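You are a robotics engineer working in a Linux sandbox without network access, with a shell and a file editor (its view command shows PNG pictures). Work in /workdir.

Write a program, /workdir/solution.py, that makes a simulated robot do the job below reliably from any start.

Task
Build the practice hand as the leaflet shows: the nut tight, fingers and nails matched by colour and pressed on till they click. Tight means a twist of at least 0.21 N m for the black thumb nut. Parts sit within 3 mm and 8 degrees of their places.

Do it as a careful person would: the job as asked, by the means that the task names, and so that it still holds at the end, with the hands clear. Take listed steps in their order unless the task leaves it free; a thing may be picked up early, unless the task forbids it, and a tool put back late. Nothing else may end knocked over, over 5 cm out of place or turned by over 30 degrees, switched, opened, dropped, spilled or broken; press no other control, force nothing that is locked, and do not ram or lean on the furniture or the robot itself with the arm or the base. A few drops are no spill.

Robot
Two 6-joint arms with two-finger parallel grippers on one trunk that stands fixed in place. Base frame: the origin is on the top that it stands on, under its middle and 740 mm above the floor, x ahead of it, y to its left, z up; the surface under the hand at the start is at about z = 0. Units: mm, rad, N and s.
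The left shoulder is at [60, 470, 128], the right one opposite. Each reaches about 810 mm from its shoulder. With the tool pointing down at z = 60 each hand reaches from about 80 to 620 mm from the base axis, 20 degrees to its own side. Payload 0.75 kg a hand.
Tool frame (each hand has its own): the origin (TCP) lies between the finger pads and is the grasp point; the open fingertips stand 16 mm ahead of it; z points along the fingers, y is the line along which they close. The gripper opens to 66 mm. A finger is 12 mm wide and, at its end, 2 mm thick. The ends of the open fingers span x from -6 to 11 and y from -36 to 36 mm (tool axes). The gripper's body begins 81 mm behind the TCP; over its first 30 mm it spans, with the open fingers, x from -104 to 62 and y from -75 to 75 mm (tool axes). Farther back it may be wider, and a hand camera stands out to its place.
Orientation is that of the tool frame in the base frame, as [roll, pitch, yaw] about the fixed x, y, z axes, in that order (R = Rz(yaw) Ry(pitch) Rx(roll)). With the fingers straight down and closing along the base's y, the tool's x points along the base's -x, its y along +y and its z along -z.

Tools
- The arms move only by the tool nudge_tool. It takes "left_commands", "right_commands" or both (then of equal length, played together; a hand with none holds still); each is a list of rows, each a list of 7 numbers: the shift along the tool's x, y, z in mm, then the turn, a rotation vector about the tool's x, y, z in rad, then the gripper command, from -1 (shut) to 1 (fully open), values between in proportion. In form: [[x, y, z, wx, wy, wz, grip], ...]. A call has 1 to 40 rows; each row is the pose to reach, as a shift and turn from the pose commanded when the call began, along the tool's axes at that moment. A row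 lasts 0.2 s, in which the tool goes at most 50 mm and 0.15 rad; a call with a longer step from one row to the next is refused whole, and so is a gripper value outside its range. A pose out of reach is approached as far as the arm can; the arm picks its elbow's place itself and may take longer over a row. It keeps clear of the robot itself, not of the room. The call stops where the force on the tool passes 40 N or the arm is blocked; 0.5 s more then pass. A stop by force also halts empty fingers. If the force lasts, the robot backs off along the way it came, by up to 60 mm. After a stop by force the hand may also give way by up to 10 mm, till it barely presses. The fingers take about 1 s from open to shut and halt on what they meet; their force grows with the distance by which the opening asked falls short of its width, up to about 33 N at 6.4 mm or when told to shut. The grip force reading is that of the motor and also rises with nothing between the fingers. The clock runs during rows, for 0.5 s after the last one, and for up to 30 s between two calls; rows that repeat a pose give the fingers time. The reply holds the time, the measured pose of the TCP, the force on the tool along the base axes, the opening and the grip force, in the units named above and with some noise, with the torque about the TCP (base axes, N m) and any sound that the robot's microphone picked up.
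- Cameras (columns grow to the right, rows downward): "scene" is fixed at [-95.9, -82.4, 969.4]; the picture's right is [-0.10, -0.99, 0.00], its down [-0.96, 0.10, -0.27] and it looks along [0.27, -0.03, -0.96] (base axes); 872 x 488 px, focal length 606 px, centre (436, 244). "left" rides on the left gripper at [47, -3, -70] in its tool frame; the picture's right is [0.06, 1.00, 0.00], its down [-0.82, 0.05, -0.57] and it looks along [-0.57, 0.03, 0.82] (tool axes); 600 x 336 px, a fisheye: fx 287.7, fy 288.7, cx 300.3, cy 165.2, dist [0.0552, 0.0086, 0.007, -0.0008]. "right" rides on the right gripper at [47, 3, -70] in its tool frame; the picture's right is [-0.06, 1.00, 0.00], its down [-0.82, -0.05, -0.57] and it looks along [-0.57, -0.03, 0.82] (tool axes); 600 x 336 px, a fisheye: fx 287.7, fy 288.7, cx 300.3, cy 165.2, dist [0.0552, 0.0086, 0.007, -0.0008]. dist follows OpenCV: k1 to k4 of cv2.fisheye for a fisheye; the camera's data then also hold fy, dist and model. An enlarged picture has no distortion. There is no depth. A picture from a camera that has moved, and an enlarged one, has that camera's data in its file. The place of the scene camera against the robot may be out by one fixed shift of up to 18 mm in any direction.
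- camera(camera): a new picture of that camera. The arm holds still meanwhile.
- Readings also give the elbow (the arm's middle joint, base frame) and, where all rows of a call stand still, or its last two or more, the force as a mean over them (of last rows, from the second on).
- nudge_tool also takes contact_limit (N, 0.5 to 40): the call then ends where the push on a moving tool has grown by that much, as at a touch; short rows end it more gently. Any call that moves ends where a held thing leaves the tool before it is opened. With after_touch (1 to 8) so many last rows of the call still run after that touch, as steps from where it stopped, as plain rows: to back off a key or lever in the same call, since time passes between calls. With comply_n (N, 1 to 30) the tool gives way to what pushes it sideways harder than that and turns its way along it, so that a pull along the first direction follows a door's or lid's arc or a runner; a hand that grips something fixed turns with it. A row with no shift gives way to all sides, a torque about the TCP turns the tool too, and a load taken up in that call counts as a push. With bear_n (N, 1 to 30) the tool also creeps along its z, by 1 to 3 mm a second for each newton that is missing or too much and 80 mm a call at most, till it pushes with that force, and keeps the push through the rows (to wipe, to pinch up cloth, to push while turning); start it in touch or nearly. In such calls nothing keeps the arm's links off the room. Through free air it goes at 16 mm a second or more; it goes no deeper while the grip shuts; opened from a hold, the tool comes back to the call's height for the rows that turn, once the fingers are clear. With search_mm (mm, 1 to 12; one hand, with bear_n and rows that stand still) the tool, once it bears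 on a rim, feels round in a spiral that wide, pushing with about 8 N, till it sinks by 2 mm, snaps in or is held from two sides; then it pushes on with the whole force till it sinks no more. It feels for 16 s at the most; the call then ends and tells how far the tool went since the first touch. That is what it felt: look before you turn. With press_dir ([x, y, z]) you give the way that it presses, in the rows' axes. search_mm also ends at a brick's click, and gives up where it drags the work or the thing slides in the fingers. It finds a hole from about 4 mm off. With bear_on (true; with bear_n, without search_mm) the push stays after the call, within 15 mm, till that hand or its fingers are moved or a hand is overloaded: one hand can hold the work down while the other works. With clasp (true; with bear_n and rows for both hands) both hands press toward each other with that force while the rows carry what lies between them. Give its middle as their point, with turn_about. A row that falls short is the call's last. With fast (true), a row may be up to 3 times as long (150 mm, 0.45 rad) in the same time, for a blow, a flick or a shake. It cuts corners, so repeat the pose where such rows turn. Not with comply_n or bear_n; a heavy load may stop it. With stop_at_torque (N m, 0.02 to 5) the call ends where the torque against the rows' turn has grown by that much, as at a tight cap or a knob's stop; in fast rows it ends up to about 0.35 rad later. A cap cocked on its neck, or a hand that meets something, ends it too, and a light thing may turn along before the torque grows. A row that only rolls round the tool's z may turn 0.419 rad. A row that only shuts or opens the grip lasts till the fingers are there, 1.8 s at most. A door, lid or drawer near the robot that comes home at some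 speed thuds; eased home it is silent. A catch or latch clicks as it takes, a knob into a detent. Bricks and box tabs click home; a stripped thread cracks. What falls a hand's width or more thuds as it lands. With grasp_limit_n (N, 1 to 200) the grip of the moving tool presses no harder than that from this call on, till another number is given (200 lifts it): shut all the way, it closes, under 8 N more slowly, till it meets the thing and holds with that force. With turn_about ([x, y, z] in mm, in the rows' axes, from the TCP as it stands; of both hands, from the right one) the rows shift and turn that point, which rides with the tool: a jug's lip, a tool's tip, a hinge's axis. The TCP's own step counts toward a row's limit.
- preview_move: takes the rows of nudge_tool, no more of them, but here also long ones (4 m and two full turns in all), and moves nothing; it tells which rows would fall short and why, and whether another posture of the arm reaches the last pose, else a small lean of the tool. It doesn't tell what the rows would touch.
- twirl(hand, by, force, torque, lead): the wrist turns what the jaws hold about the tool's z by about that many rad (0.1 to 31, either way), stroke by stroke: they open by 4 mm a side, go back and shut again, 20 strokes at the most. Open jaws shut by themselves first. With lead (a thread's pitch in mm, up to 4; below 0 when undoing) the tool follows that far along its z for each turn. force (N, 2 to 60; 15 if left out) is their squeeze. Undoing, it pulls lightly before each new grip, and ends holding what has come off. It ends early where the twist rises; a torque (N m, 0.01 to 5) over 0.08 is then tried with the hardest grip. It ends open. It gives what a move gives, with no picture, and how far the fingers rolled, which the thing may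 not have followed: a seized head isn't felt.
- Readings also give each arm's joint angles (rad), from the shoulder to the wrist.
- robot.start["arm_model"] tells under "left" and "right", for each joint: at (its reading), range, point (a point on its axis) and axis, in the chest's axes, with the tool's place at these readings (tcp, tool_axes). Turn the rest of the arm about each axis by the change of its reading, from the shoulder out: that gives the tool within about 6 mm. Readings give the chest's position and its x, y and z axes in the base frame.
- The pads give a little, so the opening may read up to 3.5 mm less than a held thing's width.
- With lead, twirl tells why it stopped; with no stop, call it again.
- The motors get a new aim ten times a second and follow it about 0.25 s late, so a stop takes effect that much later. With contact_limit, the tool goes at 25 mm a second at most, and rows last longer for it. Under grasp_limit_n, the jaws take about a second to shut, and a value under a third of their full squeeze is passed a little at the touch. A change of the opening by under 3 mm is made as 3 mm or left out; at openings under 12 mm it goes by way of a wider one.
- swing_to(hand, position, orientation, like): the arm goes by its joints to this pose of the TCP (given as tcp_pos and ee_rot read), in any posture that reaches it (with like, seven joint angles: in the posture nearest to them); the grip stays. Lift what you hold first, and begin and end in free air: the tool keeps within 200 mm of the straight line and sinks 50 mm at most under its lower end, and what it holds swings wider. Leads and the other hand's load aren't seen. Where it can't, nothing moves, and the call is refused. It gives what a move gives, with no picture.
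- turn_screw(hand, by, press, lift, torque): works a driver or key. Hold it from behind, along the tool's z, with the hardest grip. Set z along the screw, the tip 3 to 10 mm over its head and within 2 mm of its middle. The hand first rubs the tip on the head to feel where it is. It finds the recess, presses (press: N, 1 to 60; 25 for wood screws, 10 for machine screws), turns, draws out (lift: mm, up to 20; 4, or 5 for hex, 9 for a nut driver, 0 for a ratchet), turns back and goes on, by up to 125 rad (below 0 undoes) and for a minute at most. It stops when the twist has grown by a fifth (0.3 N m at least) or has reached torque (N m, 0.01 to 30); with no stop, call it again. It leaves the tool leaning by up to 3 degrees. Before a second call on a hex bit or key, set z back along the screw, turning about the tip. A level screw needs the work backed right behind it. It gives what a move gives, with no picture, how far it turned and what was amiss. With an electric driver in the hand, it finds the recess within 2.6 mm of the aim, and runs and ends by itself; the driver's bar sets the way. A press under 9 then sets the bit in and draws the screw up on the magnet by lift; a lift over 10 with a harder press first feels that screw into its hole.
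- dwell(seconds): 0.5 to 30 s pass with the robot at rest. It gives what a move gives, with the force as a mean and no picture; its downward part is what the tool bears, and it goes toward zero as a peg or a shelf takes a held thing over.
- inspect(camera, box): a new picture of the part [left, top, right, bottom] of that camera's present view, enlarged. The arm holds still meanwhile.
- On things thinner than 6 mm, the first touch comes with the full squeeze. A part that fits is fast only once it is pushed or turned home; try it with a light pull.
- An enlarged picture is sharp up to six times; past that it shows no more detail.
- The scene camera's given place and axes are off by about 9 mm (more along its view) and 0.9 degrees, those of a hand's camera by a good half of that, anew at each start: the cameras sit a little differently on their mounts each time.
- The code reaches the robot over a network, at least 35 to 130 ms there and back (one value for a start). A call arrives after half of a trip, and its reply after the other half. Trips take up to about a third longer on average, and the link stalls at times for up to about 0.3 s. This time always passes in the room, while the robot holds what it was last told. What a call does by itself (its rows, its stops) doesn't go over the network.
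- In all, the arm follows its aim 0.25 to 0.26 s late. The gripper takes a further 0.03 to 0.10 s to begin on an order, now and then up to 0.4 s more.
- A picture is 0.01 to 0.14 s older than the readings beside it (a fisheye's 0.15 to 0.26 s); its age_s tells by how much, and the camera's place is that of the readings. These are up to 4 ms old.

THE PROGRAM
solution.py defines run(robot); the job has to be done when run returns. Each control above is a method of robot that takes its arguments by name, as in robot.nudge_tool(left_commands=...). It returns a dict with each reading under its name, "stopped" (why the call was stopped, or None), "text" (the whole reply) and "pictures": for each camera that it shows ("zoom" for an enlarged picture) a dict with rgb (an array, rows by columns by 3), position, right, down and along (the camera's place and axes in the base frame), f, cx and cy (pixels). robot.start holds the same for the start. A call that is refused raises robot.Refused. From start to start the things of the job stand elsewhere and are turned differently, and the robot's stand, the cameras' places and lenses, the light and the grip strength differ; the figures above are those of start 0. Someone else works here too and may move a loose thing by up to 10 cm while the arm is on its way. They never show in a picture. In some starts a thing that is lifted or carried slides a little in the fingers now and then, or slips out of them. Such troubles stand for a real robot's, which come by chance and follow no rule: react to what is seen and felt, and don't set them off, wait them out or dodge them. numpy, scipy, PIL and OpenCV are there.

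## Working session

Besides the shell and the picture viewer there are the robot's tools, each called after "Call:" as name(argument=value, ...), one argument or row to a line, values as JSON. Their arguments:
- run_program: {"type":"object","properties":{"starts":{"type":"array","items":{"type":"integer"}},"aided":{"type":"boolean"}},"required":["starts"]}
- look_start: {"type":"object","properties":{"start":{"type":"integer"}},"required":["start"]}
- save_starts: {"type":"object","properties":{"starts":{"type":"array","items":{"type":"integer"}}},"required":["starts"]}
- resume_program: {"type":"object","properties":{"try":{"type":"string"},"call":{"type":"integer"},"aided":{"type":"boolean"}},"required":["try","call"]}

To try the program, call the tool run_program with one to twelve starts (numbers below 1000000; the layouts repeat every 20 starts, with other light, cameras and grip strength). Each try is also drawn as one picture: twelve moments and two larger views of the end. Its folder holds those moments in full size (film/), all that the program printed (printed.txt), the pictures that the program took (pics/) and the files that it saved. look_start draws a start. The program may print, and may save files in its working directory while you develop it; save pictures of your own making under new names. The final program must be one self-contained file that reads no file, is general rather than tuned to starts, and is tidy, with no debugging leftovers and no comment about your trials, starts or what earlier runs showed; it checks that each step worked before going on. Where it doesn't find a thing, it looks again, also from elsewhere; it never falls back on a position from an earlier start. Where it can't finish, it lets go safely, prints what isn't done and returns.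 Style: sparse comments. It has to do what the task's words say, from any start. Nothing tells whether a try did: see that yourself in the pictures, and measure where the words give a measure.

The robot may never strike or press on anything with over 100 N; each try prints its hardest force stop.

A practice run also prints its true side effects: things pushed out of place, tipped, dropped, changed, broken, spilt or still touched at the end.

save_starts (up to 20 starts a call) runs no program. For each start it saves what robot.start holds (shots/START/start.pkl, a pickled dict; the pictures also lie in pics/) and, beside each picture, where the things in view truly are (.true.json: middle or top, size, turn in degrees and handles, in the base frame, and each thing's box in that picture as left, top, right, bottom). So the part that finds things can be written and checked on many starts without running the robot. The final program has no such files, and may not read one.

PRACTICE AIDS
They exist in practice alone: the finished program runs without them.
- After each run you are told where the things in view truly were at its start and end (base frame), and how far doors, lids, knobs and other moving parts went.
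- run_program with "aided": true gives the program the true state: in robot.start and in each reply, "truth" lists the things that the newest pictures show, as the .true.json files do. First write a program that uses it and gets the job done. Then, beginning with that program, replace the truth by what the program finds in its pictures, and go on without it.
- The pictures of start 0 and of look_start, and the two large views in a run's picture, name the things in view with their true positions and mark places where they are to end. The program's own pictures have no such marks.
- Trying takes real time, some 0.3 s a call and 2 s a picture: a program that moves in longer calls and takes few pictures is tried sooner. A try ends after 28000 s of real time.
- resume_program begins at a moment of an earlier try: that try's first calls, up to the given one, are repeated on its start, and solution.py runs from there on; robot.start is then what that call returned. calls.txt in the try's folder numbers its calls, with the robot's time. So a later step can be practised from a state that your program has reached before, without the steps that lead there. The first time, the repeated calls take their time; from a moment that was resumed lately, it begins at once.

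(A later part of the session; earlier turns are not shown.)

```bash
cd /workdir/src; cat arm.py find.py
```

```text
# ---------------------------------------------------------------- the arms

DOWN = pose(np.diag([-1., 1, -1]))
TIP, PAD_END, PAD_HALF = np.array([2.8, 0, 16]), 2.4, 5.5
UPPER, FORE, HAND, CROOK = np.hypot(60, 300), 300, 200, np.arctan2(60, 300)
LOW = np.array([-3.0, -1.75, .45, -1.5, .15, -3.0])
HIGH = np.array([3.0, 1.19, 3.05, 1.5, 2.17, 3.0])
PLAY, STIFFNESS = np.array([5, 30, 15, 6, 12, 8]) / 1000, np.repeat([290e3, 36e3], 3)
SAG = np.array([[-8, -42, -20, -12, -12, -10], [12, -4, 8, 14, 14, 14]]) / 1000


class Trouble(Exception):
    pass


class Slip(Trouble):
    pass


def forward(q):
    """The tool's pose from the shoulder."""
    return (pose(rz(q[0]) @ ry(q[1])) @ pose(ry(q[2]), (60, 0, 300)) @ shift(z=FORE)
            @ pose(rz(q[3]) @ ry(q[4]) @ rz(q[5])) @ shift(z=HAND))


def inverse(T):
    x, y, z = T[:3, 3] - HAND * T[:3, 2]
    bend = np.arccos(np.clip((x * x + y * y + z * z - UPPER ** 2 - FORE ** 2) / (2 * UPPER * FORE), -1, 1))
    waist, elbow = np.arctan2(y, x), bend + CROOK
    shoulder = np.arctan2(np.hypot(x, y), z) - np.arctan2(FORE * np.sin(bend), UPPER + FORE * np.cos(bend)) - CROOK
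    M = (rz(waist) @ ry(shoulder + elbow)).T @ T[:3, :3]
    return np.array([waist, shoulder, elbow, np.arctan2(M[1, 2], M[0, 2]), np.arccos(np.clip(M[2, 2], -1, 1)),
                     np.arctan2(M[2, 1], -M[2, 0])])


def down(x, y, z, yaw=0., lean=0.):
    """Tool pose with the fingertips at x, y, z; at yaw 0 the camera is on the -x side, and lean lowers it."""
    return flat(x, y, z, yaw) @ pose(ry(-lean)) @ DOWN @ shift(*-TIP)


def overhang(lean):
    """How far the pads' lowest corner lies below the fingertips."""
    return PAD_END * np.cos(lean) + PAD_HALF * abs(np.sin(lean))


class Arm:
    """q: motor angles as read; aim: as commanded. base, offset and mount turn them into true poses.
    slack: the least and most that aim leads q by. bias: how the tool's readings differ from the pictures' data.
    load is the part in the jaws, held its pose in the tool's frame, and grasp the tool's pose on it as planned."""

    def __init__(self, robot, name):
        self.robot, self.name, self.side = robot, name, 1 if name == "left" else -1
        self.shoulder = shift(60, 470 * self.side, 128)
        self.lens = robot.start["pictures"][name]
        self.given_mount = pose(ry(-35.08 * DEG) @ rz(np.pi / 2), (47, -2.7 * self.side, -70))
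        self.given_mount[:3, :3] = rz(-3.425 * DEG * self.side) @ self.given_mount[:3, :3]
        self.base, self.offset, self.mount = self.shoulder, np.zeros(6), self.given_mount
        self.slack = np.array([[-2.5, -34, -15, -3, -4, -4], [2.5, -4, 0, 3, 8, 4]]) / 1000
        self.clicked, self.load, self.held, self.grasp = False, None, None, None
        self.bias, self.gaps = np.zeros(6), []
        self.take(robot.start)
        self.aim, self.goal, self.lead, self.adrift = self.q, self.q, np.zeros(6), True
        self.grip, self.squeeze = 1., 200

    def take(self, reply):
        self.read = pose(Rot.from_euler("xyz", reply[self.name + "_ee_rot"]).as_matrix(), reply[self.name + "_tcp_pos"])
        self.q = inverse(inv(self.shoulder) @ shift(*self.bias[:3]) @ self.read @ shift(*self.bias[3:]))
        self.width, self.stopped = reply[self.name + "_width"], reply.get("stopped")
        self.force = np.array(reply.get(self.name + "_mean force", reply[self.name + "_force"]))
        self.torque = np.array(reply[self.name + "_torque"])
        for sound in re.findall(r"\b(snap|click|pop)", " ".join(re.findall(r"heard:.*", reply["text"]))):
            self.clicked = sound != "pop"
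        return reply

    def pose_at(self, q):
        return self.base @ forward(q + self.offset)

    @property
    def tool(self):
        return self.pose_at(self.q)

    @property
    def tip(self):
        return apply(self.tool, TIP)

    def solve(self, T):
        """The motor angles for T, or for the nearest pose where T is too far away."""
        T = inv(self.base) @ T
        wrist = apply(T, (0, 0, -HAND))
        reach = norm(apply(forward(LOW + self.offset), (0, 0, -HAND)))
        q = inverse(shift(*wrist * min(reach / norm(wrist) - 1, 0)) @ T) - self.offset
        q[5] = wrap(q[5])
        if min(abs(q[5]), abs(self.q[5])) > 2.93:
            q[5] = self.q[5] + wrap(q[5] - self.q[5])
        return np.clip(q, LOW - .01, HIGH + .01)

    def margin(self, T, roll=0.):
        """How far (rad) the joints stay from their limits at this pose, if the roll may be that far off."""
        q = inverse(inv(self.base) @ T) - self.offset
        q[5] = max(abs(wrap(q[5])) - roll, 0)
        return min(np.minimum(q - LOW, HIGH - q).min(), q[2] + self.offset[2] - LOW[2])

    def rows(self, path):
        back, turn, rows = inv(forward(self.aim)), np.zeros(3), []
        for q in path:
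            step = untwist(back @ forward(q))
            turn = min((step[3:] - k * 2 * np.pi * unit(step[3:]) for k in (0, 1)), key=lambda v: norm(v - turn))
            rows.append(np.r_[step[:3], turn, self.grip].tolist())
        return {self.name + "_commands": rows}

    def fits(self, T):
        """Whether the arm stays clear of the robot's own body at and round T."""
        path = [*np.linspace(self.aim, self.solve(shift(z=90) @ T), 9), *(self.solve(shift(*d) @ T) for d in ring(0, 0, -3, 6, 4))]
        return "body" not in self.robot.preview_move(**self.rows(path))["text"]

    def send(self, path, **options):
        """One call through these motor angles; tells whether it went all the way."""
        reply = self.take(self.robot.nudge_tool(**self.rows(path), **options))
        self.aim, short = np.array(path[-1]), bool(self.stopped) or "out of reach" in reply["text"]
        if short:
            self.aim, self.adrift = self.q + self.slack.mean(0), True
        if self.load and (self.width < self.load.width - 6 or "left the tool" in (self.stopped or "")):
            part, self.load = self.load, None
            raise Slip(f"the {part.name} slipped out")
        return not short

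    def resync(self):
        """After a stop the commanded pose is unknown; a swing to where the tool is sets it anew."""
        if self.adrift:
            aim = np.clip(self.q + self.slack.mean(0), -3.04, 3.04)
            T = self.shoulder @ forward(aim)
            like = np.insert(aim * ([-1, 1, 1, -1, 1, -1] if self.side > 0 else 1), 2, 0)
            try:
                self.take(self.robot.swing_to(hand=self.name, position=T[:3, 3].tolist(), like=like.tolist(),
                                              orientation=Rot.from_matrix(T[:3, :3]).as_euler("xyz").tolist()))
                self.aim, self.adrift = aim, False
            except self.robot.Refused:
                pass

    def line(self, start, T, speed):
        """Motor angles, a row each, that take the fingertips straight to T; the roll stays within its range."""
        A, goal = self.pose_at(start), self.solve(T)
        a, b = apply(A, TIP), apply(T, TIP)
        n = int(1.5 * max(norm(b - a) / speed, np.abs(goal - start).max() / .09, norm(logr(A[:3, :3].T @ T[:3, :3])) / .11)) + 1
        path = []
        for s in np.arange(1, n) / n:
            s = s * s * (3 - 2 * s)
            z = unit(A[:3, 2] * (1 - s) + T[:3, 2] * s)
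            x = unit(np.cross([0, 1, .01], z))
            q = self.solve(pose(np.c_[x, np.cross(z, x), z], a * (1 - s) + b * s - TIP[2] * z))
            path.append(np.r_[q[:5], start[5] * (1 - s) + goal[5] * s])
        return path + [goal]

    def play(self, path):
        rows, last = [], self.aim
        for q in path:
            step = untwist(inv(forward(last)) @ forward(q))
            n = int(max(norm(step[:3]) / 40, norm(step[3:]) / .13, np.abs(q - last).max() / .13)) + 1
            rows += [last + (q - last) * k / n for k in range(1, n + 1)]
            last = q
        return all(self.send(rows[k:k + 40]) for k in range(0, len(rows), 40))

    def move(self, *poses, speed=36., free=True):
        """Through the poses; each joint's command runs ahead by its friction, which moves in free air measure."""
        path = [self.q]
        for T in poses:
            path += self.line(path[-1], T, speed)
        path = np.array(path)
        lag, aims = np.clip(self.aim - self.q, *self.slack), []
        for step, q in zip(np.diff(path, axis=0), path[1:]):
            lag = np.clip(lag + 2 * step, *self.slack)
            aims.append(q + lag)
        if self.play(aims + aims[-1:] * 2) and free and not self.adrift:
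            late = path[-1] - path[max(len(path) - 5, 0)]
            self.learn(np.where(np.abs(late) > .02, np.sign(late), 0))
        elif self.stopped:
            raise Trouble(f"the {self.name} hand was held up on its way")

    def learn(self, way):
        surprise = np.clip(self.aim - self.q - np.where(way > 0, self.slack[1], self.slack[0]), -PLAY, PLAY) * np.abs(way)
        self.slack = self.slack + surprise * np.where([way < 0, way > 0], .5, .3)
        width = np.clip(self.slack[1] - self.slack[0], .6 * PLAY, 1.6 * PLAY)
        self.slack = np.where(way > 0, [self.slack[1] - width, self.slack[1]], [self.slack[0], self.slack[0] + width])
        self.slack += np.clip(self.slack.mean(0), *SAG) - self.slack.mean(0)

    def miss(self, T, point=TIP):
        """How far a point of the tool is beside its place at T, and how far above it."""
        e = apply(self.tool, point) - apply(T, point)
        return norm(e[:2]), e[2]

    def settle(self, T, point=TIP, within=1., aside=(0, 0)):
        """The joints move in jerks, so the tool comes down on T, from aside, again and again until it stands well."""
        if self.adrift:
            self.lift(15)
            self.resync()
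        goal = self.goal = self.solve(T)
        up, back = (self.solve(shift(*d, 12) @ T) - goal for d in ((0, 0), aside))
        still = np.abs(up) < [.006, 0, 0, .006, 0, .006]
        way = np.where(np.where(still, back, up) < 0, 1, -1)
        back = -way * (np.maximum(-way * back, 0) + .003)
        for k in range(12):
            near, far = np.where(way > 0, self.slack[::-1], self.slack)
            path = [goal + back + lag for lag in (far, far, (near + far) / 2)]
            self.lead = near
            if not self.play(path + [goal + near + back * s for s in (1, .8, .6, .4, .2, 0, 0)]) or self.force[2] > 24:
                return False
            self.learn(way)
            self.lead = np.where(still, self.q - goal + self.slack.mean(0), near)
            side, height = self.miss(T, point)
            if side < within * (1 + k / 8) and abs(height) < 2.5 and norm(logr(T[:3, :3].T @ self.tool[:3, :3])) < .7 * DEG:
                return True
        return False

    def sink(self, *poses, speed=2.5):
        """Goes on from where it settled, with the same lead in each joint."""
        path = [self.goal]
        for T in poses:
            change = self.solve(T) - path[-1]
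            n = int(max(norm(apply(T, TIP) - apply(self.pose_at(path[-1]), TIP)) / speed, np.abs(change).max() / .03)) + 1
            path += [path[-1] + change * k / n for k in range(1, n + 1)]
        self.goal = path[-1]
        return self.play([q + self.lead for q in path[1:] + path[-1:]])

    def creep(self, depth):
        return self.sink(shift(z=-depth) @ self.pose_at(self.goal), speed=1.5)

    def push(self, force, wobble=0.):
        """Bears straight down on what it touches: each joint's command leads by what that force bends it.
        With wobble, the wrist circles by so many rad meanwhile."""
        lever = np.array([apply(self.pose_at(self.q + d), TIP)[2] - self.tip[2] for d in np.eye(6) * 1e-4]) * 1e4
        T = self.pose_at(self.goal)
        self.goal = self.solve(shift(z=self.tip[2] - apply(T, TIP)[2]) @ T)
        aim = self.goal + self.lead - force * lever / STIFFNESS
        circle = [aim + np.r_[0, 0, 0, d] for d in ring(0, 0, 0, wobble, 8)] if wobble else []
        return self.play([(self.aim + aim) / 2, *circle, aim, aim])

    def lift(self, height, speed=36.):
        self.move(shift(z=height) @ self.tool, speed=speed, free=False)

    def rest(self):
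        """Takes the lead out of the command, so that friction holds every joint where it is."""
        self.play([self.q + self.slack.mean(0)] * 2)

    def roll(self, angle, step, drop=0., **options):
        """Turns the wrist to a joint angle, going drop mm down on the way."""
        goal = self.solve(shift(z=-drop) @ self.pose_at(self.aim)) if drop else self.aim
        path = np.linspace(self.aim, np.r_[goal[:5], angle], int(abs(angle - self.aim[5]) / step) + 2)[1:]
        return all(self.send(path[k:k + 40], **options) for k in range(0, len(path), 40))

    def jaws_to(self, width, squeeze=None):
        self.grip = float(np.clip(width / 33 - 1, -1, 1))
        options = {} if squeeze in (None, self.squeeze) else {"grasp_limit_n": squeeze}
        self.squeeze = squeeze or self.squeeze
        self.send([self.aim] * 3, **options)

    def look(self, *regions, wide=False):
        """An enlarged picture for each set of points; q follows what the picture's own reading says."""
        time.sleep(.35)  # a picture is older than its readings, so the arm has to be at rest
        boxes = [fisheye_box(self.lens, apply(inv(self.tool @ self.mount), P)) for P in regions] + [[0, 0, 600, 336]] * wide
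        shots = [self.robot.inspect(camera=self.name, box=box)["pictures"]["zoom"] for box in boxes]
        T = camera_pose(shots[0]) @ inv(self.given_mount)
        self.q = inverse(inv(self.shoulder) @ T)
        self.gaps.append((np.c_[np.eye(3), T[:3, :3]], (T - self.read)[:3, 3]))
        A, gaps = map(np.concatenate, zip(*self.gaps))
        self.bias = least_squares(lambda x: np.r_[A @ x - gaps, .2 * x], self.bias, loss="soft_l1", f_scale=.2).x
        return View([Picture(p) for p in shots], self.tool @ self.mount, [(jaws(self.width, None), self.tool)])


# ---------------------------------------------------------------- finding things

GOOD, FAIR, POOR = .6, .48, .35


def outline_probes(view, feats, T, gap, most=90):
    S = sample_edges(view, feats, T, 1.5)
    S = S[np.abs(S[:, 6:9]).sum(1) > 0]
    S = S[np.isfinite(view.colours(apply(T, S[:, :3]))[:, 0])]
    S = S[::len(S) // most + 1]
    out = gap * unit(np.cross(S[:, 3:6], S[:, :3] - (inv(T) @ view.cam)[:3, 3]))
    return np.c_[S[:, :3] - out, S[:, :3] + out, S[:, 6:9], np.zeros(len(S)), 1 / np.sqrt(S[:, 10])]


def refind(view, feats, T, sigma, pivot=(0, 0, 0), match=Fit.share, gap=1.5):
    """Fits a thing known to be near T; where that matches badly, from other starting poses too."""
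    best = fit(view, feats, T, sigma, min(max(sigma[:2]) * 1.3, 3), pivot=pivot)
    if match(best) < .85:
        rows = outline_probes(view, feats, T, gap)
        if len(rows) > 8:
            poses = T @ scatter(sigma, 3000, pivot)
            for k in best_poses(view, rows, poses, 3, 2 * gap):
                U = polish(view, rows, poses[k], np.multiply(sigma, .3), pivot)
                best = max(best, fit(view, feats, U, sigma, 1.5, T, pivot), key=match)
    return best


def levelled(T, about):
    return pose(rz(yaw_of(T)), apply(T, about) - rz(yaw_of(T)) @ about)


def fit_lying(view, part, T, reach=2.5):
    """Fits a part that lies free; it counts as level unless a tilt explains the picture better."""
    loose = fit(view, part.features, T, (8, 8, 5, 7, 7, 10), reach, pivot=part.middle)
    if tilt_of(loose.T) > 25 * DEG and part.match(loose) > GOOD:
        return loose
    level = fit(view, part.features, levelled(loose.T, part.middle), (8, 8, 3, .4, .4, 10), 2, pivot=part.middle)
    tilted = tilt_of(loose.T) > 3 * DEG and loose.count() > 1.06 * level.count()
    return loose if tilted or part.match(loose) > part.match(level) + .1 else level


def colour_at(view, P):
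    rgb = np.exp(view.colours(P)) - 12
    rgb = rgb[np.isfinite(rgb[:, 0])]
    hue = np.angle((rgb @ np.exp(2j * np.pi / 3 * np.arange(3))).sum())
    return min(HUES, key=lambda c: abs(wrap(HUES[c] * DEG - hue)))


def search(view, part, area, floor, avoid=()):
    """The best match of a part within area (x0, x1, y0, y1) that is not at a place to avoid, or None."""
    yaws = np.arange(0, part.period or 1e-3, min(2.2 / part.size, 10 * DEG))
    tilts = [np.eye(3)]
    if part in FINGERS or part in ROLLED.values():
        tilts += [ry(a * DEG) for a in (-21, -11, 11, 21)]
    if part is NUT:
        tilts += [rotv(36 * DEG * d) for d in ring(0, 0, 0, 1, 12)]
    if part in NAILS and floor != NAIL_STAND:
        tilts += [ry(20 * DEG)]
    turns = np.array([rz(a) @ R for a in yaws for R in tilts])
    poses = []
    for point, radius, tone in part.marks:
        for spot in round_spots(view, area, floor + point[2], radius, tone, int(np.clip((area[1] - area[0]) / 16, 3, 14))):
            T = np.tile(np.eye(4), (len(turns), 1, 1))
            T[:, :3, :3], T[:, :3, 3] = turns, spot - turns @ point
            poses.append(T)
    if not poses:
        return None
    poses = np.concatenate(poses)
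    middles = poses[:, :2, :3] @ part.middle + poses[:, :2, 3]
    for place, radius in avoid:
        free = np.linalg.norm(middles - place[:2], axis=1) > radius
        poses, middles = poses[free], middles[free]
    best, best_score = None, 0
    for n, k in enumerate(best_poses(view, part.probes, poses, 14, 8) if len(poses) else ()):
        if n > 3 and best and part.match(best) > .75:
            break
        T = polish(view, part.probes, poses[k], (1.2, 1.2, 2, 2.5, 2.5, 80 / part.size), part.middle)
        if contrast(view, part.probes, T[None])[0] < .8 * best_score:
            continue
        for roll in ROLLS[1:] if part in ROLLED.values() else ROLLS[:1]:
            result = fit_lying(view, part, T @ roll)
            score, match = contrast(view, part.probes, (result.T @ inv(roll))[None])[0], part.match(result)
            if match > .45 and score > .2 and score * match > best_score \
                    and (not part.colour or colour_at(view, apply(result.T, ring(*part.marks[0][0], 2.5, 12))) == part.colour):
                best, best_score = result, score * match
    return best


def search_plate(view, poses):
    found = []
    for k in best_poses(view, PLATE.probes, poses, 4, 15):
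        T = polish(view, PLATE.probes, poses[k], (5, 5, 5, 1.5, 1.5, 2), PLATE.middle)
        found.append(fit(view, PLATE.features, T, (20, 20, 20, 4, 4, 5), 7, pivot=PLATE.middle))
        if PLATE.match(found[-1]) > .8:
            break
    return max(found, key=PLATE.match)


def ball(point, radius):
    return np.asarray(point, float) + radius * np.vstack([np.eye(3), -np.eye(3), ring(0, 0, 0, 1, 4, np.pi / 4)])


def around(part, T, margin):
    return (apply(T, part.hull)[:, None] + ball((0, 0, 0), margin)).reshape(-1, 3)


def calibrate_camera(arm):
    """Finds where the hand's camera truly sits, from the outline of the jaws."""
    view = arm.look(apply(arm.tool, np.vstack([ball((0, s * (arm.width / 2 + 3), 8), 20) for s in (-1, 1)])))
    view, feats = View(view.pictures, arm.given_mount), jaws(arm.width)
    rows = outline_probes(view, feats, np.eye(4), 1.)
    grid = np.mgrid[-16:16.1:1, -16:16.1:1, -16:16.1:4].reshape(3, -1).T
    poses = np.array([shift(*d) for d in grid @ arm.given_mount[:3, :3].T])
    best = max((fit(view, feats, poses[k], (10, 10, 10, .3, .3, .3), 1.5, pivot=TIP)
                for k in best_poses(view, rows, poses, 3, 2)), key=Fit.count)
    if min(best.share("jaw-1"), best.share("jaw1")) < .75:
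        return False
    arm.mount = inv(best.T) @ arm.given_mount
    return True


def calibrate_joints(arm, sightings, mount):
    """Fits the joints' zero errors and the arm's place to (motor angles, true camera pose) pairs; gives the misfit."""
    sigma = np.r_[25, 25, 1, np.multiply([.1, .1, 4, .01, 3, 3, 3, 3, 3], DEG), .1, .1, .1, np.full(3, .2 * DEG)]

    def model(x):
        x = x * sigma
        return arm.shoulder @ twist(x[:6]), x[6:12], twist(x[12:]) @ mount

    def misfit(x):
        base, offset, cam = model(x)
        errors = [untwist(cam @ inv(seen) @ base @ forward(q + offset)) for q, seen in sightings]
        return np.r_[np.ravel(errors / np.repeat([.7, .12 * DEG], 3)), x]

    result = least_squares(misfit, np.zeros(18), loss="soft_l1", f_scale=2)
    arm.base, arm.offset, arm.mount = model(result.x)
    return np.abs(result.fun[:-18]).max()
```

```bash
cd /workdir/src; sed -n 1,340p job.py
```

```text
# ---------------------------------------------------------------- the job

STATIONS = {"right": ((-90, -70, 170, 50, -15), (-110, -170, 110, 90, 0), (-130, -10, 120, -10, -10),
                      (-20, -50, 125, 100, 0), (-170, -90, 130, 30, 0), (-100, -40, 150, -60, -15)),
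            "left": ((-90, 100, 170, -60, -15), (-170, 170, 110, -50, 0), (-30, 170, 120, -120, 0),
                     (-60, 50, 130, 0, 20), (-110, 120, 140, -90, 10), (-120, 70, 150, 0, -15))}
PECKS = np.array([(0, 0), (0, 0), (1, 0), (-1, 0), (0, 1), (0, -1), (0, 0), (2, 0), (-2, 0), (1, 1), (-1, -1), (1, -1), (-1, 1)])
STROKE, TIGHT = 2.9, .21
TABLE = (-20, 440, -450, 420)
JAW_POINTS = [(x + k * dx, y + k * dy, 16 - 10 * k) for x, dx in ((-2.7, -3.6), (2.8, 0), (8.4, 1.7))
              for y, dy in ((0, 1), (1.6, 4.5)) for k in (0, .5, 1, 2, 3)] + [(x, 42, -32) for x in (-23, 26)]
BODY_POINTS = [(x, s * y, z) for s in (-1, 1) for x, y, z in
               ((-40, 75, -81), (30, 75, -81), (-104, 25, -81), (-104, 25, -125), (-70, 25, -81), (66, 22, -58), (70, 22, -100))]


def floor_of(part):
    return NAIL_STAND if part in NAILS else WASHER_RAIL if part is WASHER else BOARD_TOP


def roll_of(part, T):
    """How far a finger has rolled over; 0 where it is the right way up."""
    return np.arctan2(T[2, 1], T[2, 2]) if part in FINGERS and tilt_of(T) > 55 * DEG else 0


def grips(part, T):
    """Ways to hold a part that lies at T in the plate's frame: the tool's pose in its frame, the turn that it
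    gets on its seat, and a cost. At a lean of -25 degrees the camera looks straight down on the fingertips."""
    back, steep, roll = np.pi, -25 * DEG, roll_of(part, T)
    raised = abs(T[2, 3] - WASHER_RAIL) < 4 and T[1, 3] > 105
    if roll:
        return [(turned(rx(np.sign(roll) * a * DEG - roll), AXIS) @ down(20, 0, AXIS[2], side), 0, -a / 60)
                for a in (-10, 0, 12, 24) for side in (0, back)]
    if part is BLOCK:
        return [(spun(a) @ down(0, 0, 8, back, lean), a, lean - steep) for a in (0, 180) for lean in (steep, 0)]
    if part is PALM:
        return [(down(9, 0, 6, back, lean), 0, lean - steep) for lean in (steep, 0)]
    if part is WASHER:
        ways = [(down(0, 0, .3, back, steep), 0)] if raised else \
            [(down(x, 0, overhang(a * DEG) - .8, back, a * DEG), -a / 40) for x, a in ((0, -3), (2.5, -10))]
        return [(spun(a) @ grip, -a, cost + raised * abs(a) / 300) for grip, cost in ways for a in range(-180, 180, 30)]
    if part is NUT:
        return [(spun(a) @ down(0, 0, 6.5, 0, steep), b - a, 0) for a in range(15, 360, 30) for b in (120, 150, 180)]
    leans = [(a * DEG, side) for a in (-24, -12, 0, 12, 24) for side in (0, back)]
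    if part in FINGERS:
        return [(down(12, 0, 8.5, side, lean), 0, .08 * side + .3 * abs(lean)) for lean, side in leans]
    return [(down(np.interp(lean * np.cos(side), (-.2, 0, .2), (-2, 0, 4)), 0, overhang(lean) - .7, side, lean),
             0, .08 * (back - side) + .8 * abs(lean)) for lean, side in leans]


class Job:
    """at: where the plate and the loose parts are; built: where the fitted parts are on the plate."""

    def __init__(self, robot):
        self.robot = robot
        self.arms = self.left, self.right = Arm(robot, "left"), Arm(robot, "right")
        self.scene_lens = robot.start["pictures"]["scene"]
        self.scene_cam = camera_pose(self.scene_lens)
        self.at, self.built, self.dropped, self.todo = {}, {PLATE: np.eye(4)}, set(), list(ORDER)
        self.busy = self.left

    def build(self):
        for part in list(self.todo):
            try:
                if part.parent in self.built and self.put_on(part) and (part is not NUT or self.screw_down(self.right)):
                    self.todo.remove(part)
            except Trouble as trouble:
                print(f"Left out: {trouble}.")
            if part in self.todo and not part.colour:
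                return
        if not self.todo:
            self.straighten()

    def get_ready(self):
        for _ in range(3):
            seen = self.find_plate()
            self.scene_cam = self.at[PLATE] @ inv(seen) @ self.scene_cam
            if all(self.calibrate(arm) for arm in self.arms):
                view = self.overview()
                return [self.spot(view, part, TABLE, [floor_of(part), BOARD_TOP]) for part in ORDER]
        raise Trouble("the hand cameras could not make out the jaws and the plate")

    def finish(self):
        for arm in self.arms * 2:
            try:
                self.put_back(arm)
                arm.jaws_to(max(arm.width, 36))
                self.park(arm)
            except (Trouble, self.robot.Refused) as trouble:
                print(f"While clearing away: {trouble}.")

    # ------------------------------------------------------------ looking

    def scene(self, *areas):
        c, pictures = self.scene_lens, []
        size = np.array(c["rgb"].shape[1::-1])
        for arm in self.arms:
            self.park(arm)
        for x0, x1, y0, y1 in areas:
            X = apply(inv(self.scene_cam), [[x, y, 15] for x in (x0, x1) for y in (y0, y1)])
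            p = np.clip(X[:, :2] / X[:, 2:] * c["f"] + [c["cx"], c["cy"]], 0, size)
            if np.ptp(p, axis=0).min() > 10:
                box = [int(k) for k in (*p.min(0), *p.max(0))]
                pictures.append(Picture(self.robot.inspect(camera="scene", box=box)["pictures"]["zoom"]))
        return View(pictures, self.scene_cam)

    def overview(self):
        return self.scene(*[(x, x + 265, y, y + 470) for x in (-30, 205) for y in (-470, -40)])

    def close_up(self, plate):
        x, y = apply(plate, PLATE.middle)[:2]
        return self.scene((x - 135, x + 135, y - 120, y + 120))

    def find_plate(self):
        """Sets the plate where the scene camera's rays meet the board; gives its pose as that camera sees it."""
        grid = np.mgrid[130:360:8, -160:130:8, -40:41:4].reshape(3, -1).T
        poses = np.array([flat(x, y, 0, a * DEG) @ shift(84.5) for x, y, a in grid])
        for margin in (0, 40, 80):
            found = search_plate(self.scene((40 - margin, 460, -330 - margin, 290 + margin)), poses)
            if found.share("edge") > .4:
                break
        else:
            raise Trouble("the plate was not found")
        seen = fit(self.close_up(found.T), self.assembly(), found.T, (20, 20, 20, .7, .7, 5), 3,
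                   levelled(found.T, PLATE.middle), PLATE.middle).T
        eye, middle = self.scene_cam[:3, 3], apply(seen, PLATE.middle)
        middle = eye + (middle - eye) * (PLATE.middle[2] - eye[2]) / (middle[2] - eye[2])
        self.at[PLATE] = flat(*middle, yaw_of(seen)) @ shift(*-PLATE.middle)
        return seen

    def calibrate(self, arm):
        """Looks at the plate from several sides to learn where the readings truly put the hand."""
        plate, sightings, mount, misfit = self.at[PLATE], [], None, np.inf
        arm.jaws_to(30)
        for x, y, z, yaw, lean in STATIONS[arm.name]:
            arm.move(plate @ down(x, y, z, yaw * DEG, lean * DEG))
            if mount is None:
                if not calibrate_camera(arm):
                    continue
                mount = arm.mount
            view = arm.look(around(PLATE, plate, 8 if sightings else 45))
            errors = scatter((4, 4, 4, 1, 1, 1), 500) if sightings else scatter((16, 16, 14, 4, 4, 3), 8000)
            found = search_plate(view, view.cam @ errors @ inv(view.cam) @ plate)
            if PLATE.match(found) > GOOD and found.count() > 100:
                sightings.append((arm.q, plate @ inv(found.T) @ view.cam))
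                misfit = calibrate_joints(arm, sightings, mount)
            if len(sightings) == 4:
                break
        self.park(arm)
        return len(sightings) > 2 and misfit < 10

    def spot(self, view, part, area, floors, avoid=(), rolled=False):
        """Searches a view for the part, lying at one height after another."""
        kind, best, enough = ROLLED.get(part) if rolled else part, None, GOOD
        others = [(apply(T, p.middle), 15) for p, T in self.places(part).items()
                  if p in FINGERS and part in FINGERS and (rolled or p in self.built)]
        for k, floor in enumerate(floors if kind else ()):
            if all(abs(floor - other) > 4 for other in floors[:k]):
                found = search(view, kind, area, floor, others + list(avoid))
                if found and kind.match(found) > enough:
                    best, enough = found, kind.match(found)
            if best and (enough > .85 or part not in self.dropped):
                break
        if best:
            self.at[part] = best.T
        return bool(best)

    def look_for(self, arm, part):
        """Looks with the hand's camera where the part is thought to be, from two sides if need be."""
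        T, margin, views = self.at[part], 45 if part in self.dropped else 14, []
        (x, y, z), r = apply(T, part.middle), part.size + margin
        area = (x - r, x + r, y - r, y + r)
        floors = [z - part.middle[2], floor_of(part), BOARD_TOP, 0, PLATE_TOP] + [30, 42, 54, 62] * (part in self.dropped)
        over = shift(z=60) @ T @ self.choose_grip(arm, part)[1]
        for stand in (over, over @ shift(-45, 0, -25)):
            self.travel(arm, stand, 110)
            views.append(arm.look(around(part, T, margin)).behind([(self.assembly(), self.at[PLATE])]))
            if self.spot(views[-1], part, area, floors):
                return True
        return any(self.spot(view, part, area, floors[:5], rolled=True) for view in views)

    def sweep(self, part):
        """Views of the table, from above and then from each hand, with the area and the heights to search."""
        yield self.overview(), TABLE, [floor_of(part), BOARD_TOP]
        for arm in self.arms[::-1] if part.colour else self.arms:
            self.park(self.other(arm))
            for x, y in ((x, y * arm.side) for y in (290, 170, 50) for x in (145, 320)):
                self.travel(arm, down(x, y, 150, -arm.side * np.pi / 2, -25 * DEG), 150)
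                view = arm.look(ball((x, y, 10), 120))
                yield view, (x - 115, x + 115, y - 90, y + 90), [floor_of(part), BOARD_TOP, PLATE_TOP, 54]

    def locate(self, part, avoid):
        return any(self.spot(view, part, area, floors, avoid, rolled)
                   for view, area, floors in self.sweep(part) for rolled in (False, True))

    def sight(self, arm, spot, size=22, extra=None):
        """Measures the assembly round a spot of it, and the part in the jaws; extra is one more (part, place) on it."""
        for _ in range(3):
            plate = self.at[PLATE]
            near = [(arm.load, arm.tool @ arm.held)] if arm.load else [(extra[0], plate @ extra[1])] if extra else []
            view = arm.look(*[around(p, T, 5) for p, T in near], ball(apply(plate, spot), size), wide=True)
            if arm.load:
                self.in_hand(arm, view, 1)
                view, near = view.behind([(arm.load.features, arm.tool @ arm.held)]), []
            for sigma, gap in (((2, 2, 1.5, .4, .4, .6), 1.5), ((7, 7, 2, .4, .4, 3), 4)):
                found = refind(view.behind([(p.features, T) for p, T in near]), self.assembly(), plate, sigma, spot, gap=gap)
                if found.share() > FAIR:
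                    self.at[PLATE] = found.T
                    return view
            stand = shift(z=25) @ inv(plate) @ arm.tool
            self.find_plate()
            self.travel(arm, self.at[PLATE] @ stand, 130)
        raise Trouble("the hand on the plate was not recognised")

    def in_hand(self, arm, view, sigma):
        for s in (sigma, 4):
            found = refind(view, arm.load.features, arm.tool @ arm.held, np.repeat([s, 2 * s], 3), apply(inv(arm.held), TIP))
            if found.share() > GOOD:
                break
        if found.share() < POOR:
            raise Trouble(f"the {arm.load.name} has shifted in the jaws")
        arm.held = inv(arm.tool) @ found.T

    def check_hold(self, arm):
        part = arm.load
        slid = norm(apply(inv(arm.held), TIP) - apply(arm.grasp, TIP))
        if tilt_of(arm.grasp @ arm.held) > (22 if part in NAILS else 13) * DEG or slid > 3 + part.size / 18 + 2 * (part in NAILS):
            raise Trouble(f"the {part.name} has shifted in the jaws")

    def places(self, *apart):
        known = {**self.at, **{p: self.at[PLATE] @ T for p, T in self.built.items()}}
        return {p: T for p, T in known.items() if p not in apart}

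    def things(self, *apart):
        return [(p.features, T) for p, T in self.places(*apart).items()]

    def assembly(self):
        return [f.moved(T) for p, T in self.built.items() for f in p.features]

    # ------------------------------------------------------------ moving

    def other(self, arm):
        return self.left if arm is self.right else self.right

    def park(self, arm):
        rest = down(310, 420 * arm.side, 230)
        if norm(arm.tip - apply(rest, TIP)) > 30:
            self.travel(arm, rest, 130)

    def travel(self, arm, T, height):
        """Up, across with the fingertips at least at height, and down to T."""
        a, b = arm.tip, apply(T, TIP)
        if norm((a - b)[:2]) < 15 and norm(logr(arm.tool[:3, :3].T @ T[:3, :3])) < .25:
            return arm.move(T)
        if a[2] < height - 3:
            arm.lift(height - a[2])
        arm.resync()
        arm.move(*[shift(z=height - b[2]) @ T] * int(b[2] < height - 3), T)

    def descend(self, arm, T):
        """Down on T in ever smaller steps, so as not to pass it; stops at a touch."""
        arm.settle(shift(z=5) @ T, within=.7)
        free = arm.force[2]
        for _ in range(12):
            height = arm.miss(T)[1]
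            if height < .7 or arm.force[2] > free + 6 or not arm.creep(max(.7 * height, 1)):
                break
        arm.rest()

    def room(self, arm, T, width, *apart):
        """Clearance of the gripper at T: 1 is ample, 0 is touching."""
        tips = [(x, s * (width / 2 + y), z) for s in (-1, 1) for x, y, z in JAW_POINTS]
        P = apply(T, np.vstack([tips, BODY_POINTS]))
        back = arm.shoulder @ inv(arm.base)
        x, y, z = apply(back, P).T
        foot = max(395, *(apply(back @ U, p.hull)[:, 0].max() + 16 for p, U in self.places().items()))
        leaflet, pole, bases = (foot + .66 * z - x) / 1.2, np.hypot(x, y), np.hypot(x - 60, np.abs(y) - 470)
        gap = np.min([leaflet, pole - np.where(z < 30, 55, 35), bases - np.where(z < 35, 125, 90)], axis=0)
        gap[len(tips):] = np.minimum(gap[len(tips):], P[len(tips):, 2] - BOARD_TOP)
        for feats, U in self.things(*apart):
            local = apply(inv(U), P)
            for f in feats:
                if f.solid:
                    gap = np.minimum(gap, (local @ f.planes[:, :3].T + f.planes[:, 3]).max(1))
        return min(gap[:len(tips)].min() / 4, gap[len(tips):].min() / 20, 1)

    # ------------------------------------------------------------ picking up

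    def choose_grip(self, arm, part):
        """The way to hold the part with the most reach and room at both ends, as (worth, grip, turn on the seat)."""
        def worth(grip, turn, cost):
            T, goal = self.at[part] @ grip, self.at[PLATE] @ self.home(part, turn) @ grip
            good = min(arm.margin(T, .22) / .12, arm.margin(shift(z=60) @ T, .22) / .12, self.room(arm, T, part.opening, part))
            if not roll_of(part, self.at[part]):
                good = min(good, arm.margin(goal) / .12, arm.margin(shift(z=max(35, part.rise + 15)) @ goal) / .12,
                           self.room(arm, goal, part.opening, *self.at) + .5)
            return good - cost - .3 * tilt_of(T @ DOWN) - .005 * abs(arm.solve(T)[5] - arm.q[5])
        ways = [(worth(*way), *way[:2]) for way in grips(part, inv(self.at[PLATE]) @ self.at[part])]
        ways.sort(key=lambda way: -way[0])
        return next((way for way in ways[:12] if way[0] < -1 or arm.fits(self.at[part] @ way[1])), ways[0])

    def fetch(self, part):
        """Finds the part and takes it up with the arm that suits; gives the turn that it is to get on its seat."""
        empty = []
        for _ in range(10):
            if part not in self.at and not self.locate(part, empty):
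                if not empty:
                    raise Trouble(f"the {part.name} was not found")
                empty = []
                continue
            usual = self.right if part.colour else self.left
            arm = self.busy = max(self.arms, key=lambda arm: self.choose_grip(arm, part)[0] + .5 * (arm is usual))
            self.park(self.other(arm))
            arm.jaws_to(part.opening, 15 if part is WASHER else 200)
            if not self.look_for(arm, part):
                empty.append((apply(self.at.pop(part), part.middle), 6))
                continue
            worth, grip, turn = self.choose_grip(arm, part)
            if worth > -1.5 and self.pick(arm, part, grip):
                if not roll_of(part, self.at[part]):
                    self.in_hand(arm, arm.look(around(part, arm.tool @ arm.held, 4)), 1.5)
                    self.check_hold(arm)
                    return turn
                self.roll_over(arm, part)
        raise Trouble(f"the {part.name} could not be picked up")

    def pick(self, arm, part, grip):
        kind = ROLLED[part] if roll_of(part, self.at[part]) else part
        self.travel(arm, shift(z=16) @ self.at[part] @ grip, self.at[part][2, 3] + 60)
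        view = arm.look(around(part, self.at[part], 3)).behind([(self.assembly(), self.at[PLATE])])
        found = refind(view, kind.features, self.at[part], (1.5, 1.5, 1.5, .4, .4, 1.5), part.middle, kind.match)
        if kind.match(found) < (GOOD if kind is part else POOR):
            return False
        self.at[part] = found.T
        self.descend(arm, arm.pose_at(arm.solve(found.T @ grip)))
        arm.jaws_to(0)
        if not -4.5 < arm.width - kind.width < 2.5:
            self.release(arm, part, part.opening)
            return False
        arm.load, arm.grasp = part, grip
        arm.held = twist(untwist(inv(arm.tool) @ found.T @ grip) * [1, 0, 1, 0, 1, 0]) @ inv(grip)
```

```bash
cd /workdir/src; sed -n 340,650p job.py
```

```text
        arm.held = twist(untwist(inv(arm.tool) @ found.T @ grip) * [1, 0, 1, 0, 1, 0]) @ inv(grip)
        arm.lift(25, 10)
        return True

    def roll_over(self, arm, part):
        """Sets a finger that lay on its side or back down with the tool tilted, so that it drops a quarter turn on."""
        def worth(place):
            T = place @ tilted
            free = min(norm((U[:3, 3] - apply(place, part.middle))[:2]) - p.size for p, U in self.places(part).items())
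            return min(arm.margin(T) / .2, arm.margin(shift(z=90) @ T) / .2, self.room(arm, T, part.opening, part), free / 50)
        way = -np.sign(roll_of(part, self.at[part]))
        tilted = shift(z=1.5) @ turned(rx(way * 46 * DEG), AXIS) @ down(20, 0, AXIS[2], np.pi * (arm.grasp[0, 0] > 0))
        place = max((self.at[PLATE] @ flat(x, s * y, BOARD_TOP, a * DEG) @ shift(*-part.middle[:2]) for x in range(-160, 30, 30)
                     for y in (150, 180, 210, 240) for s in (-1, 1) for a in range(0, 360, 45)), key=worth)
        self.travel(arm, shift(z=16) @ place @ tilted, 130)
        self.descend(arm, place @ tilted)
        arm.load, self.at[part] = None, place
        self.dropped.add(part)
        arm.jaws_to(arm.width + 6)
        arm.move(*(place @ shift(0, -way * y, z) @ tilted for y, z in ((12, 4), (20, 50))), speed=6, free=False)

    def put_back(self, arm):
        """Sets the held part down where it lay, as level as the room there allows."""
        part = arm.load
        if not part:
            return
        for share in (1, .7, .4, 0):
            T = self.at[part] @ arm.grasp @ twist(share * untwist(inv(arm.held @ arm.grasp)))
            T = shift(z=apply(self.at[part], part.hull)[:, 2].min() - apply(T @ arm.held, part.hull)[:, 2].min()) @ T
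            if arm.margin(T) > 0 and self.room(arm, T, part.width, part) > .3:
                break
        try:
            self.travel(arm, shift(z=16) @ T, 112)
            self.descend(arm, T)
        except Trouble as trouble:
            print(f"On the way back: {trouble}.")
        self.dropped.add(part)
        self.release(arm, part)

    def release(self, arm, part, opening=None):
        arm.load = None
        arm.jaws_to(opening or part.width + (4.5 if part.colour else 12))
        arm.lift(28 if part.colour else max(35, STUD_TOP + 20 - arm.tip[2]))

    # ------------------------------------------------------------ putting on

    def home(self, part, turn=0):
        return self.built[part.parent] @ part.home @ spun(turn)

    def put_on(self, part):
        """Fits a part, taking it up anew where it slips or will not go on; tells whether it is fast."""
        for _ in range(6):
            home = None
            try:
                home = self.home(part, self.fetch(part))
                self.busy.clicked = False
                if part.colour:
                    self.measure_parent(self.busy, part)
                self.insert(self.busy, part, home)
                self.busy.rest()
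            except Slip as slip:
                print(f"Once more: {slip}.")
            except Trouble as trouble:
                if part not in self.at:
                    raise
                print(f"Once more: {trouble}.")
                self.put_back(self.busy)
                continue
            arm = self.busy
            T = arm.tool @ arm.held
            over = home is not None and norm((T - self.at[PLATE] @ home)[:2, 3]) < 4
            self.release(arm, part)
            if over and self.secure(arm, part, home):
                return arm.clicked or not part.colour
            self.dropped.add(part)
            self.at[part] = levelled(T, part.middle) if over else flat(*T[:2, 3], floor_of(part), yaw_of(T))
        raise Trouble(f"the {part.name} could not be fitted")

    def measure_parent(self, arm, part):
        """Measures the peg or slot from beside it, where the held part leaves it in sight."""
        parent = part.parent
        self.travel(arm, self.at[PLATE] @ self.home(part) @ shift(18, 0, 22) @ inv(arm.held), 100)
        view = self.sight(arm, self.home(part)[:3, 3])
        found = refind(view.behind(self.things(parent, part)), parent.features, self.at[PLATE] @ self.built[parent],
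                       (.7, .7, .3, .3, .3, .5), part.home[:3, 3])
        if found.share() > FAIR:
            self.built[parent] = inv(self.at[PLATE]) @ found.T

    def insert(self, arm, part, home):
        """Lines the part up and lowers it; where it catches, it is lifted and tried a little aside."""
        mouth = home[:3, 3] if part.colour else np.array([0, 0, STUD_TOP])
        nose_up = turned(ry(-2 * DEG * (part in NAILS)), (0, 0, -part.rise))
        height, aside = part.rise, 4 * (part in FINGERS) * (self.at[PLATE] @ home)[:2, 0]  # away from the palm's edge
        for peck in PECKS * (.45 if part.colour else .8):
            for clear in (3.5, None) if part.colour else (10, 3.5, None):
                self.check_hold(arm)
                seat = self.at[PLATE] @ home @ shift(*peck) @ nose_up @ inv(arm.held)
                point = apply(arm.held, (0, 0, -part.rise) if part in NAILS else apply(inv(home), (*mouth[:2], home[2, 3])))
                if arm.margin(shift(z=height) @ seat) < -.02:
                    raise Trouble(f"the {part.name} is held askew")
                if clear == 10:
                    self.travel(arm, shift(z=height + clear) @ seat, 112)
                elif clear:
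                    arm.settle(shift(*aside / 2, height + clear) @ seat, point, 1, aside)
                if clear:
                    self.sight(arm, mouth)
            if part.colour:
                if self.plug(arm, seat, point, home, aside):
                    return
            else:
                arm.settle(shift(z=height + 3.5) @ seat, point, .45)
                left = self.lower(arm, seat, point, 4 if part is WASHER else 2)
                if left < 2.2:
                    return
                height = min(arm.miss(seat, point)[1], part.rise)
        raise Trouble(f"the {part.name} would not go on")

    def lower(self, arm, seat, point, until):
        """Down the stud with a light push, wriggling where it catches; gives how far it stays over until."""
        stalls, last, trim, rise = 0, np.inf, np.zeros(2), arm.load.rise
        while True:
            miss = apply(arm.tool, point) - apply(seat, point)
            stalls = stalls + 1 if miss[2] > last - 1.5 else 0
            if miss[2] < until + 2.2 * bool(stalls) or stalls > 4 * (miss[2] < rise - 3) or arm.adrift:
                return miss[2] - until
            trim, last = np.clip(trim - .5 * miss[:2], -3, 3), miss[2]
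            T = shift(*trim, miss[2] - (7 if miss[2] > rise - 3 else 14 if stalls else 10)) @ seat
            wriggle = [turned(rz(1.5 * DEG * d[0]), apply(T, point)) @ shift(*d) @ T
                       for d in ring(0, 0, 0, min(stalls, 3), 6, stalls)] if stalls > 1 else []
            arm.sink(T, *wriggle, T)

    def plug(self, arm, seat, point, home, aside):
        """Sets a finger or nail down gently until it stands true, and works it in; tells whether it is well in."""
        rise, trim = arm.load.rise, np.zeros(2)
        for _ in range(6):
            arm.settle(shift(*trim, rise + 2.8) @ seat, point, .5, aside)
            arm.creep(arm.miss(seat, point)[1] - rise + 2)
            miss = apply(arm.tool, point) - apply(seat, point)
            if norm(miss[:2]) < .6 or miss[2] < rise - 1.8:
                break
            trim = np.clip(trim - .4 * miss[:2], -1, 1)
        for force in (5, 8, 11, 14, 17, 20, 23):
            height = arm.miss(seat, point)[1]
            if height < 3 or force > 12 and height > rise - .6 or arm.clicked or not arm.push(force, .024):
                break
        arm.rest()
        self.sight(arm, home[:3, 3])
        x, y, z = (inv(self.at[PLATE] @ home) @ arm.tool @ arm.held)[:3, 3]
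        return arm.clicked or z < rise - (1.4 if np.hypot(x, y) < .6 and force > 20 else 2.2)

    def secure(self, arm, part, home):
        """Presses a finger or nail until it clicks, and tells whether the part sits in its place."""
        for force, back in ((28, .8), (31, 2), (31, -.5), (34, 1)):
            if not part.colour or arm.clicked:
                break
            off = self.offset(arm, part, home @ shift(z=2))
            if off is None or norm(off[:2]) > 3:
                return False
            arm.clicked = self.press(part, home @ shift(-back * (part in NAILS)), force)
        for _ in range(2):
            off = self.offset(arm, part, home)
            if part.colour or off is not None and norm(off[:2]) < 2.5 and off[2] < 2.8 and norm(off[3:5]) < 6 * DEG:
                self.built[part] = home if off is None else home @ flat(*off[:2], 0, off[5])
                return True
            arm.lift(20)
        return False

    def offset(self, arm, part, place):
        """How the part lies against a place on the plate, or None where it is not seen there."""
        if norm(arm.tip - apply(self.at[PLATE] @ place, part.middle)) > 150:
            self.park(self.other(arm))
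            self.travel(arm, self.at[PLATE] @ place @ shift(z=28) @ inv(arm.held), 110)
        view = self.sight(arm, apply(place, part.middle), 70, (part, place))
        T = self.at[PLATE] @ place
        found = refind(view.behind(self.things(part)), part.features, T, (1, 1, 2, 2, 2, 2), part.middle)
        return untwist(inv(T) @ found.T) if found.share() > FAIR else None

    def press(self, part, place, force):
        """Pushes on the part over its peg with the upright, shut jaws set across it; tells whether it clicked."""
        def worth(way):
            arm, T = way[0], self.at[PLATE] @ way[1]
            reach = min(arm.margin(T), arm.margin(shift(z=35) @ T)) / .12
            return min(reach, self.room(arm, shift(z=10) @ T, 0)) + .1 * (arm is self.right) - .01 * abs(arm.solve(T)[5] - arm.q[5])
        top = PAD_END + (14.5 if part in FINGERS else 6)
        arm, T = max(((arm, place @ down(0, 0, top, a)) for arm in self.arms for a in (-np.pi / 2, np.pi / 2)), key=worth)
        self.park(self.other(arm))
        self.travel(arm, self.at[PLATE] @ shift(z=20) @ T, 100)
        self.sight(arm, place[:3, 3], 40, (part, place))
        T, arm.clicked = self.at[PLATE] @ T, False
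        arm.jaws_to(0)
        arm.settle(shift(z=7) @ T, within=.7)
        arm.creep(arm.miss(T)[1])
        for push in np.linspace(7, force, 8):
            if arm.clicked or arm.miss(T)[1] < -4 or not arm.push(push, .015):
                break
        arm.rest()
        arm.lift(32)
        arm.jaws_to(part.width + 5)
        return arm.clicked

    def straighten(self):
        """Pins and pegs leave some play. Closing the jaws on a finger's root swings the palm into line,
        and closing them by its nail swings the finger."""
        arm = self.right
        for _ in range(7):
            roots, nails = self.measure_hand()
            skew, k = roots[1:].mean(), np.abs(nails).argmax()
            if abs(nails[k]) < 1.9:
                return
            if abs(skew) > .9:
                finger, x, play = FINGERS[1 if skew > 0 else 4], 10, abs(skew)
            else:
                finger, x, play = FINGERS[k], SLOT_AT[FINGERS[k].colour] - 14, abs(nails[k])
            T = max((PALM.home @ finger.home @ down(x, 0, 9, side, lean * DEG) for side in (0, np.pi) for lean in (0, -12, 12)),
                    key=lambda T: min(arm.margin(self.at[PLATE] @ shift(z=30) @ T), arm.margin(self.at[PLATE] @ T), .12))
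            arm.jaws_to(finger.width + 2 * play + 2.5, 200)
            self.travel(arm, self.at[PLATE] @ shift(z=20) @ T, 110)
            self.sight(arm, apply(T, TIP), 70)
            self.descend(arm, self.at[PLATE] @ T)
            arm.clicked = True
            arm.jaws_to(0)
            self.release(arm, finger)
            if not arm.clicked and not self.press(finger, self.built[finger], 31):
                self.todo.append(finger)
        print("The fingers are on, but not all of them lie quite straight.")

    def measure_hand(self):
        """How far each finger's root and nail lie beside their places on the plate."""
        view, errors = self.close_up(self.at[PLATE]), []
        self.at[PLATE] = refind(view.behind(self.things(PLATE)), PLATE.features, self.at[PLATE], (3, 3, 2, .2, .2, 2), PLATE.middle).T
        for finger, nail in zip(FINGERS, NAILS):
            place = PALM.home @ finger.home
            feats = finger.features + [f.moved(nail.home) for f in nail.features]
            found = refind(view, feats, self.at[PLATE] @ place, (1.5, 2.5, .3, .2, .2, 3))
            self.built[finger] = inv(self.at[PLATE]) @ found.T if found.share() > POOR else place
            self.built[nail] = self.built[finger] @ nail.home
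            errors.append(apply(inv(place) @ self.built[finger], [(0, 0, 0), apply(nail.home, nail.middle)])[:, 1])
        roots, nails = np.transpose(errors)
        self.built[PALM] = PALM.home @ pose(rz(roots[1:].mean() / norm(PEGS["yellow"][:2, 3])))
        return roots, nails

    # ------------------------------------------------------------ the nut

    def screw_down(self, arm):
        """Runs the nut down its thread stroke by stroke; tells whether it came tight."""
        self.park(self.left)
        arm.jaws_to(NUT.opening, 200)
        self.travel(arm, self.at[PLATE] @ NUT.home @ down(0, 0, 30, 200 * DEG), 120)
        self.sight(arm, (0, 0, STUD_TOP), 70)
        friction, twists, stops = [], [], 0
        for _ in range(18):
            self.grip_nut(arm, -TIP[0] - .5)
            if arm.roll(STROKE, .1, PITCH * (STROKE - arm.q[5]) / 2 / np.pi, stop_at_torque=.12):
                friction.append(arm.torque[2])
                continue
            self.grip_nut(arm, -.7)
            stops += 1
            if self.built[NUT][2, 3] < NUT_SEAT + 2.5 or stops > 2:
                twists.append(self.tighten(arm, np.clip(np.median(friction or [.1]), .03, .2)))
                if max(twists) > TIGHT + .07 or len(twists) > 2 and max(twists) > TIGHT + .02:
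                    break
        self.release(arm, NUT)
        return max(twists, default=0) > TIGHT

    def grip_nut(self, arm, offset):
        """Takes the nut across two flats with the wrist wound back."""
        for _ in range(4):
            arm.jaws_to(NUT.opening)
            arm.resync()
            arm.roll(-STROKE, .4)
            nut = self.at[PLATE] @ self.built[NUT]
            found = refind(arm.look(around(NUT, nut, 5)), NUT.features, nut, (2, 2, 1.5, .5, .5, 12), NUT.middle)
            if found.share() < FAIR:
                arm.lift(max(STUD_TOP + 20 - arm.tip[2], 3))
                self.sight(arm, (0, 0, STUD_TOP), 70)
                continue
            nut = levelled(found.T, NUT.middle)
            self.at[PLATE] = shift(*(nut - self.at[PLATE])[:2, 3]) @ self.at[PLATE]
            self.built[NUT] = inv(self.at[PLATE]) @ nut
            turns = [arm.solve(nut @ spun(a) @ down(offset, 0, 7.5)) for a in range(15, 360, 30)]
            T = arm.pose_at(min(turns, key=lambda q: abs(q[5] + STROKE - .17)))
            side, height = arm.miss(T)
            if side > .9 or abs(height) > 2:
                arm.settle(T, within=.6)
                arm.rest()
            else:
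                arm.roll(arm.solve(T)[5], .1)
            arm.jaws_to(0)
            if abs(arm.width - NUT.width) < 3.5:
                return
        raise Trouble("the thumb nut could not be gripped on its stud")

    def tighten(self, arm, friction):
        """Twists on in small steps; gives the most that it held, less the wrist's own friction."""
        twists = [0.]
        while len(twists) < 26 and np.mean(twists[-2:]) < TIGHT + .13:
            arm.play([arm.aim + [0, 0, 0, 0, 0, .025]] * 3)
            twists.append(arm.torque[2] - friction)
        arm.roll(arm.q[5], .1)
        return np.convolve(twists, [.5, .5]).max()


def run(robot):
    job = Job(robot)
    try:
        job.get_ready()
        job.build()
    except Exception as trouble:
        print(f"Stopped: {trouble}.")
    job.finish()
    print(f"Not done: {', '.join(part.name for part in job.todo)}." if job.todo else "The practice hand is built.")
```

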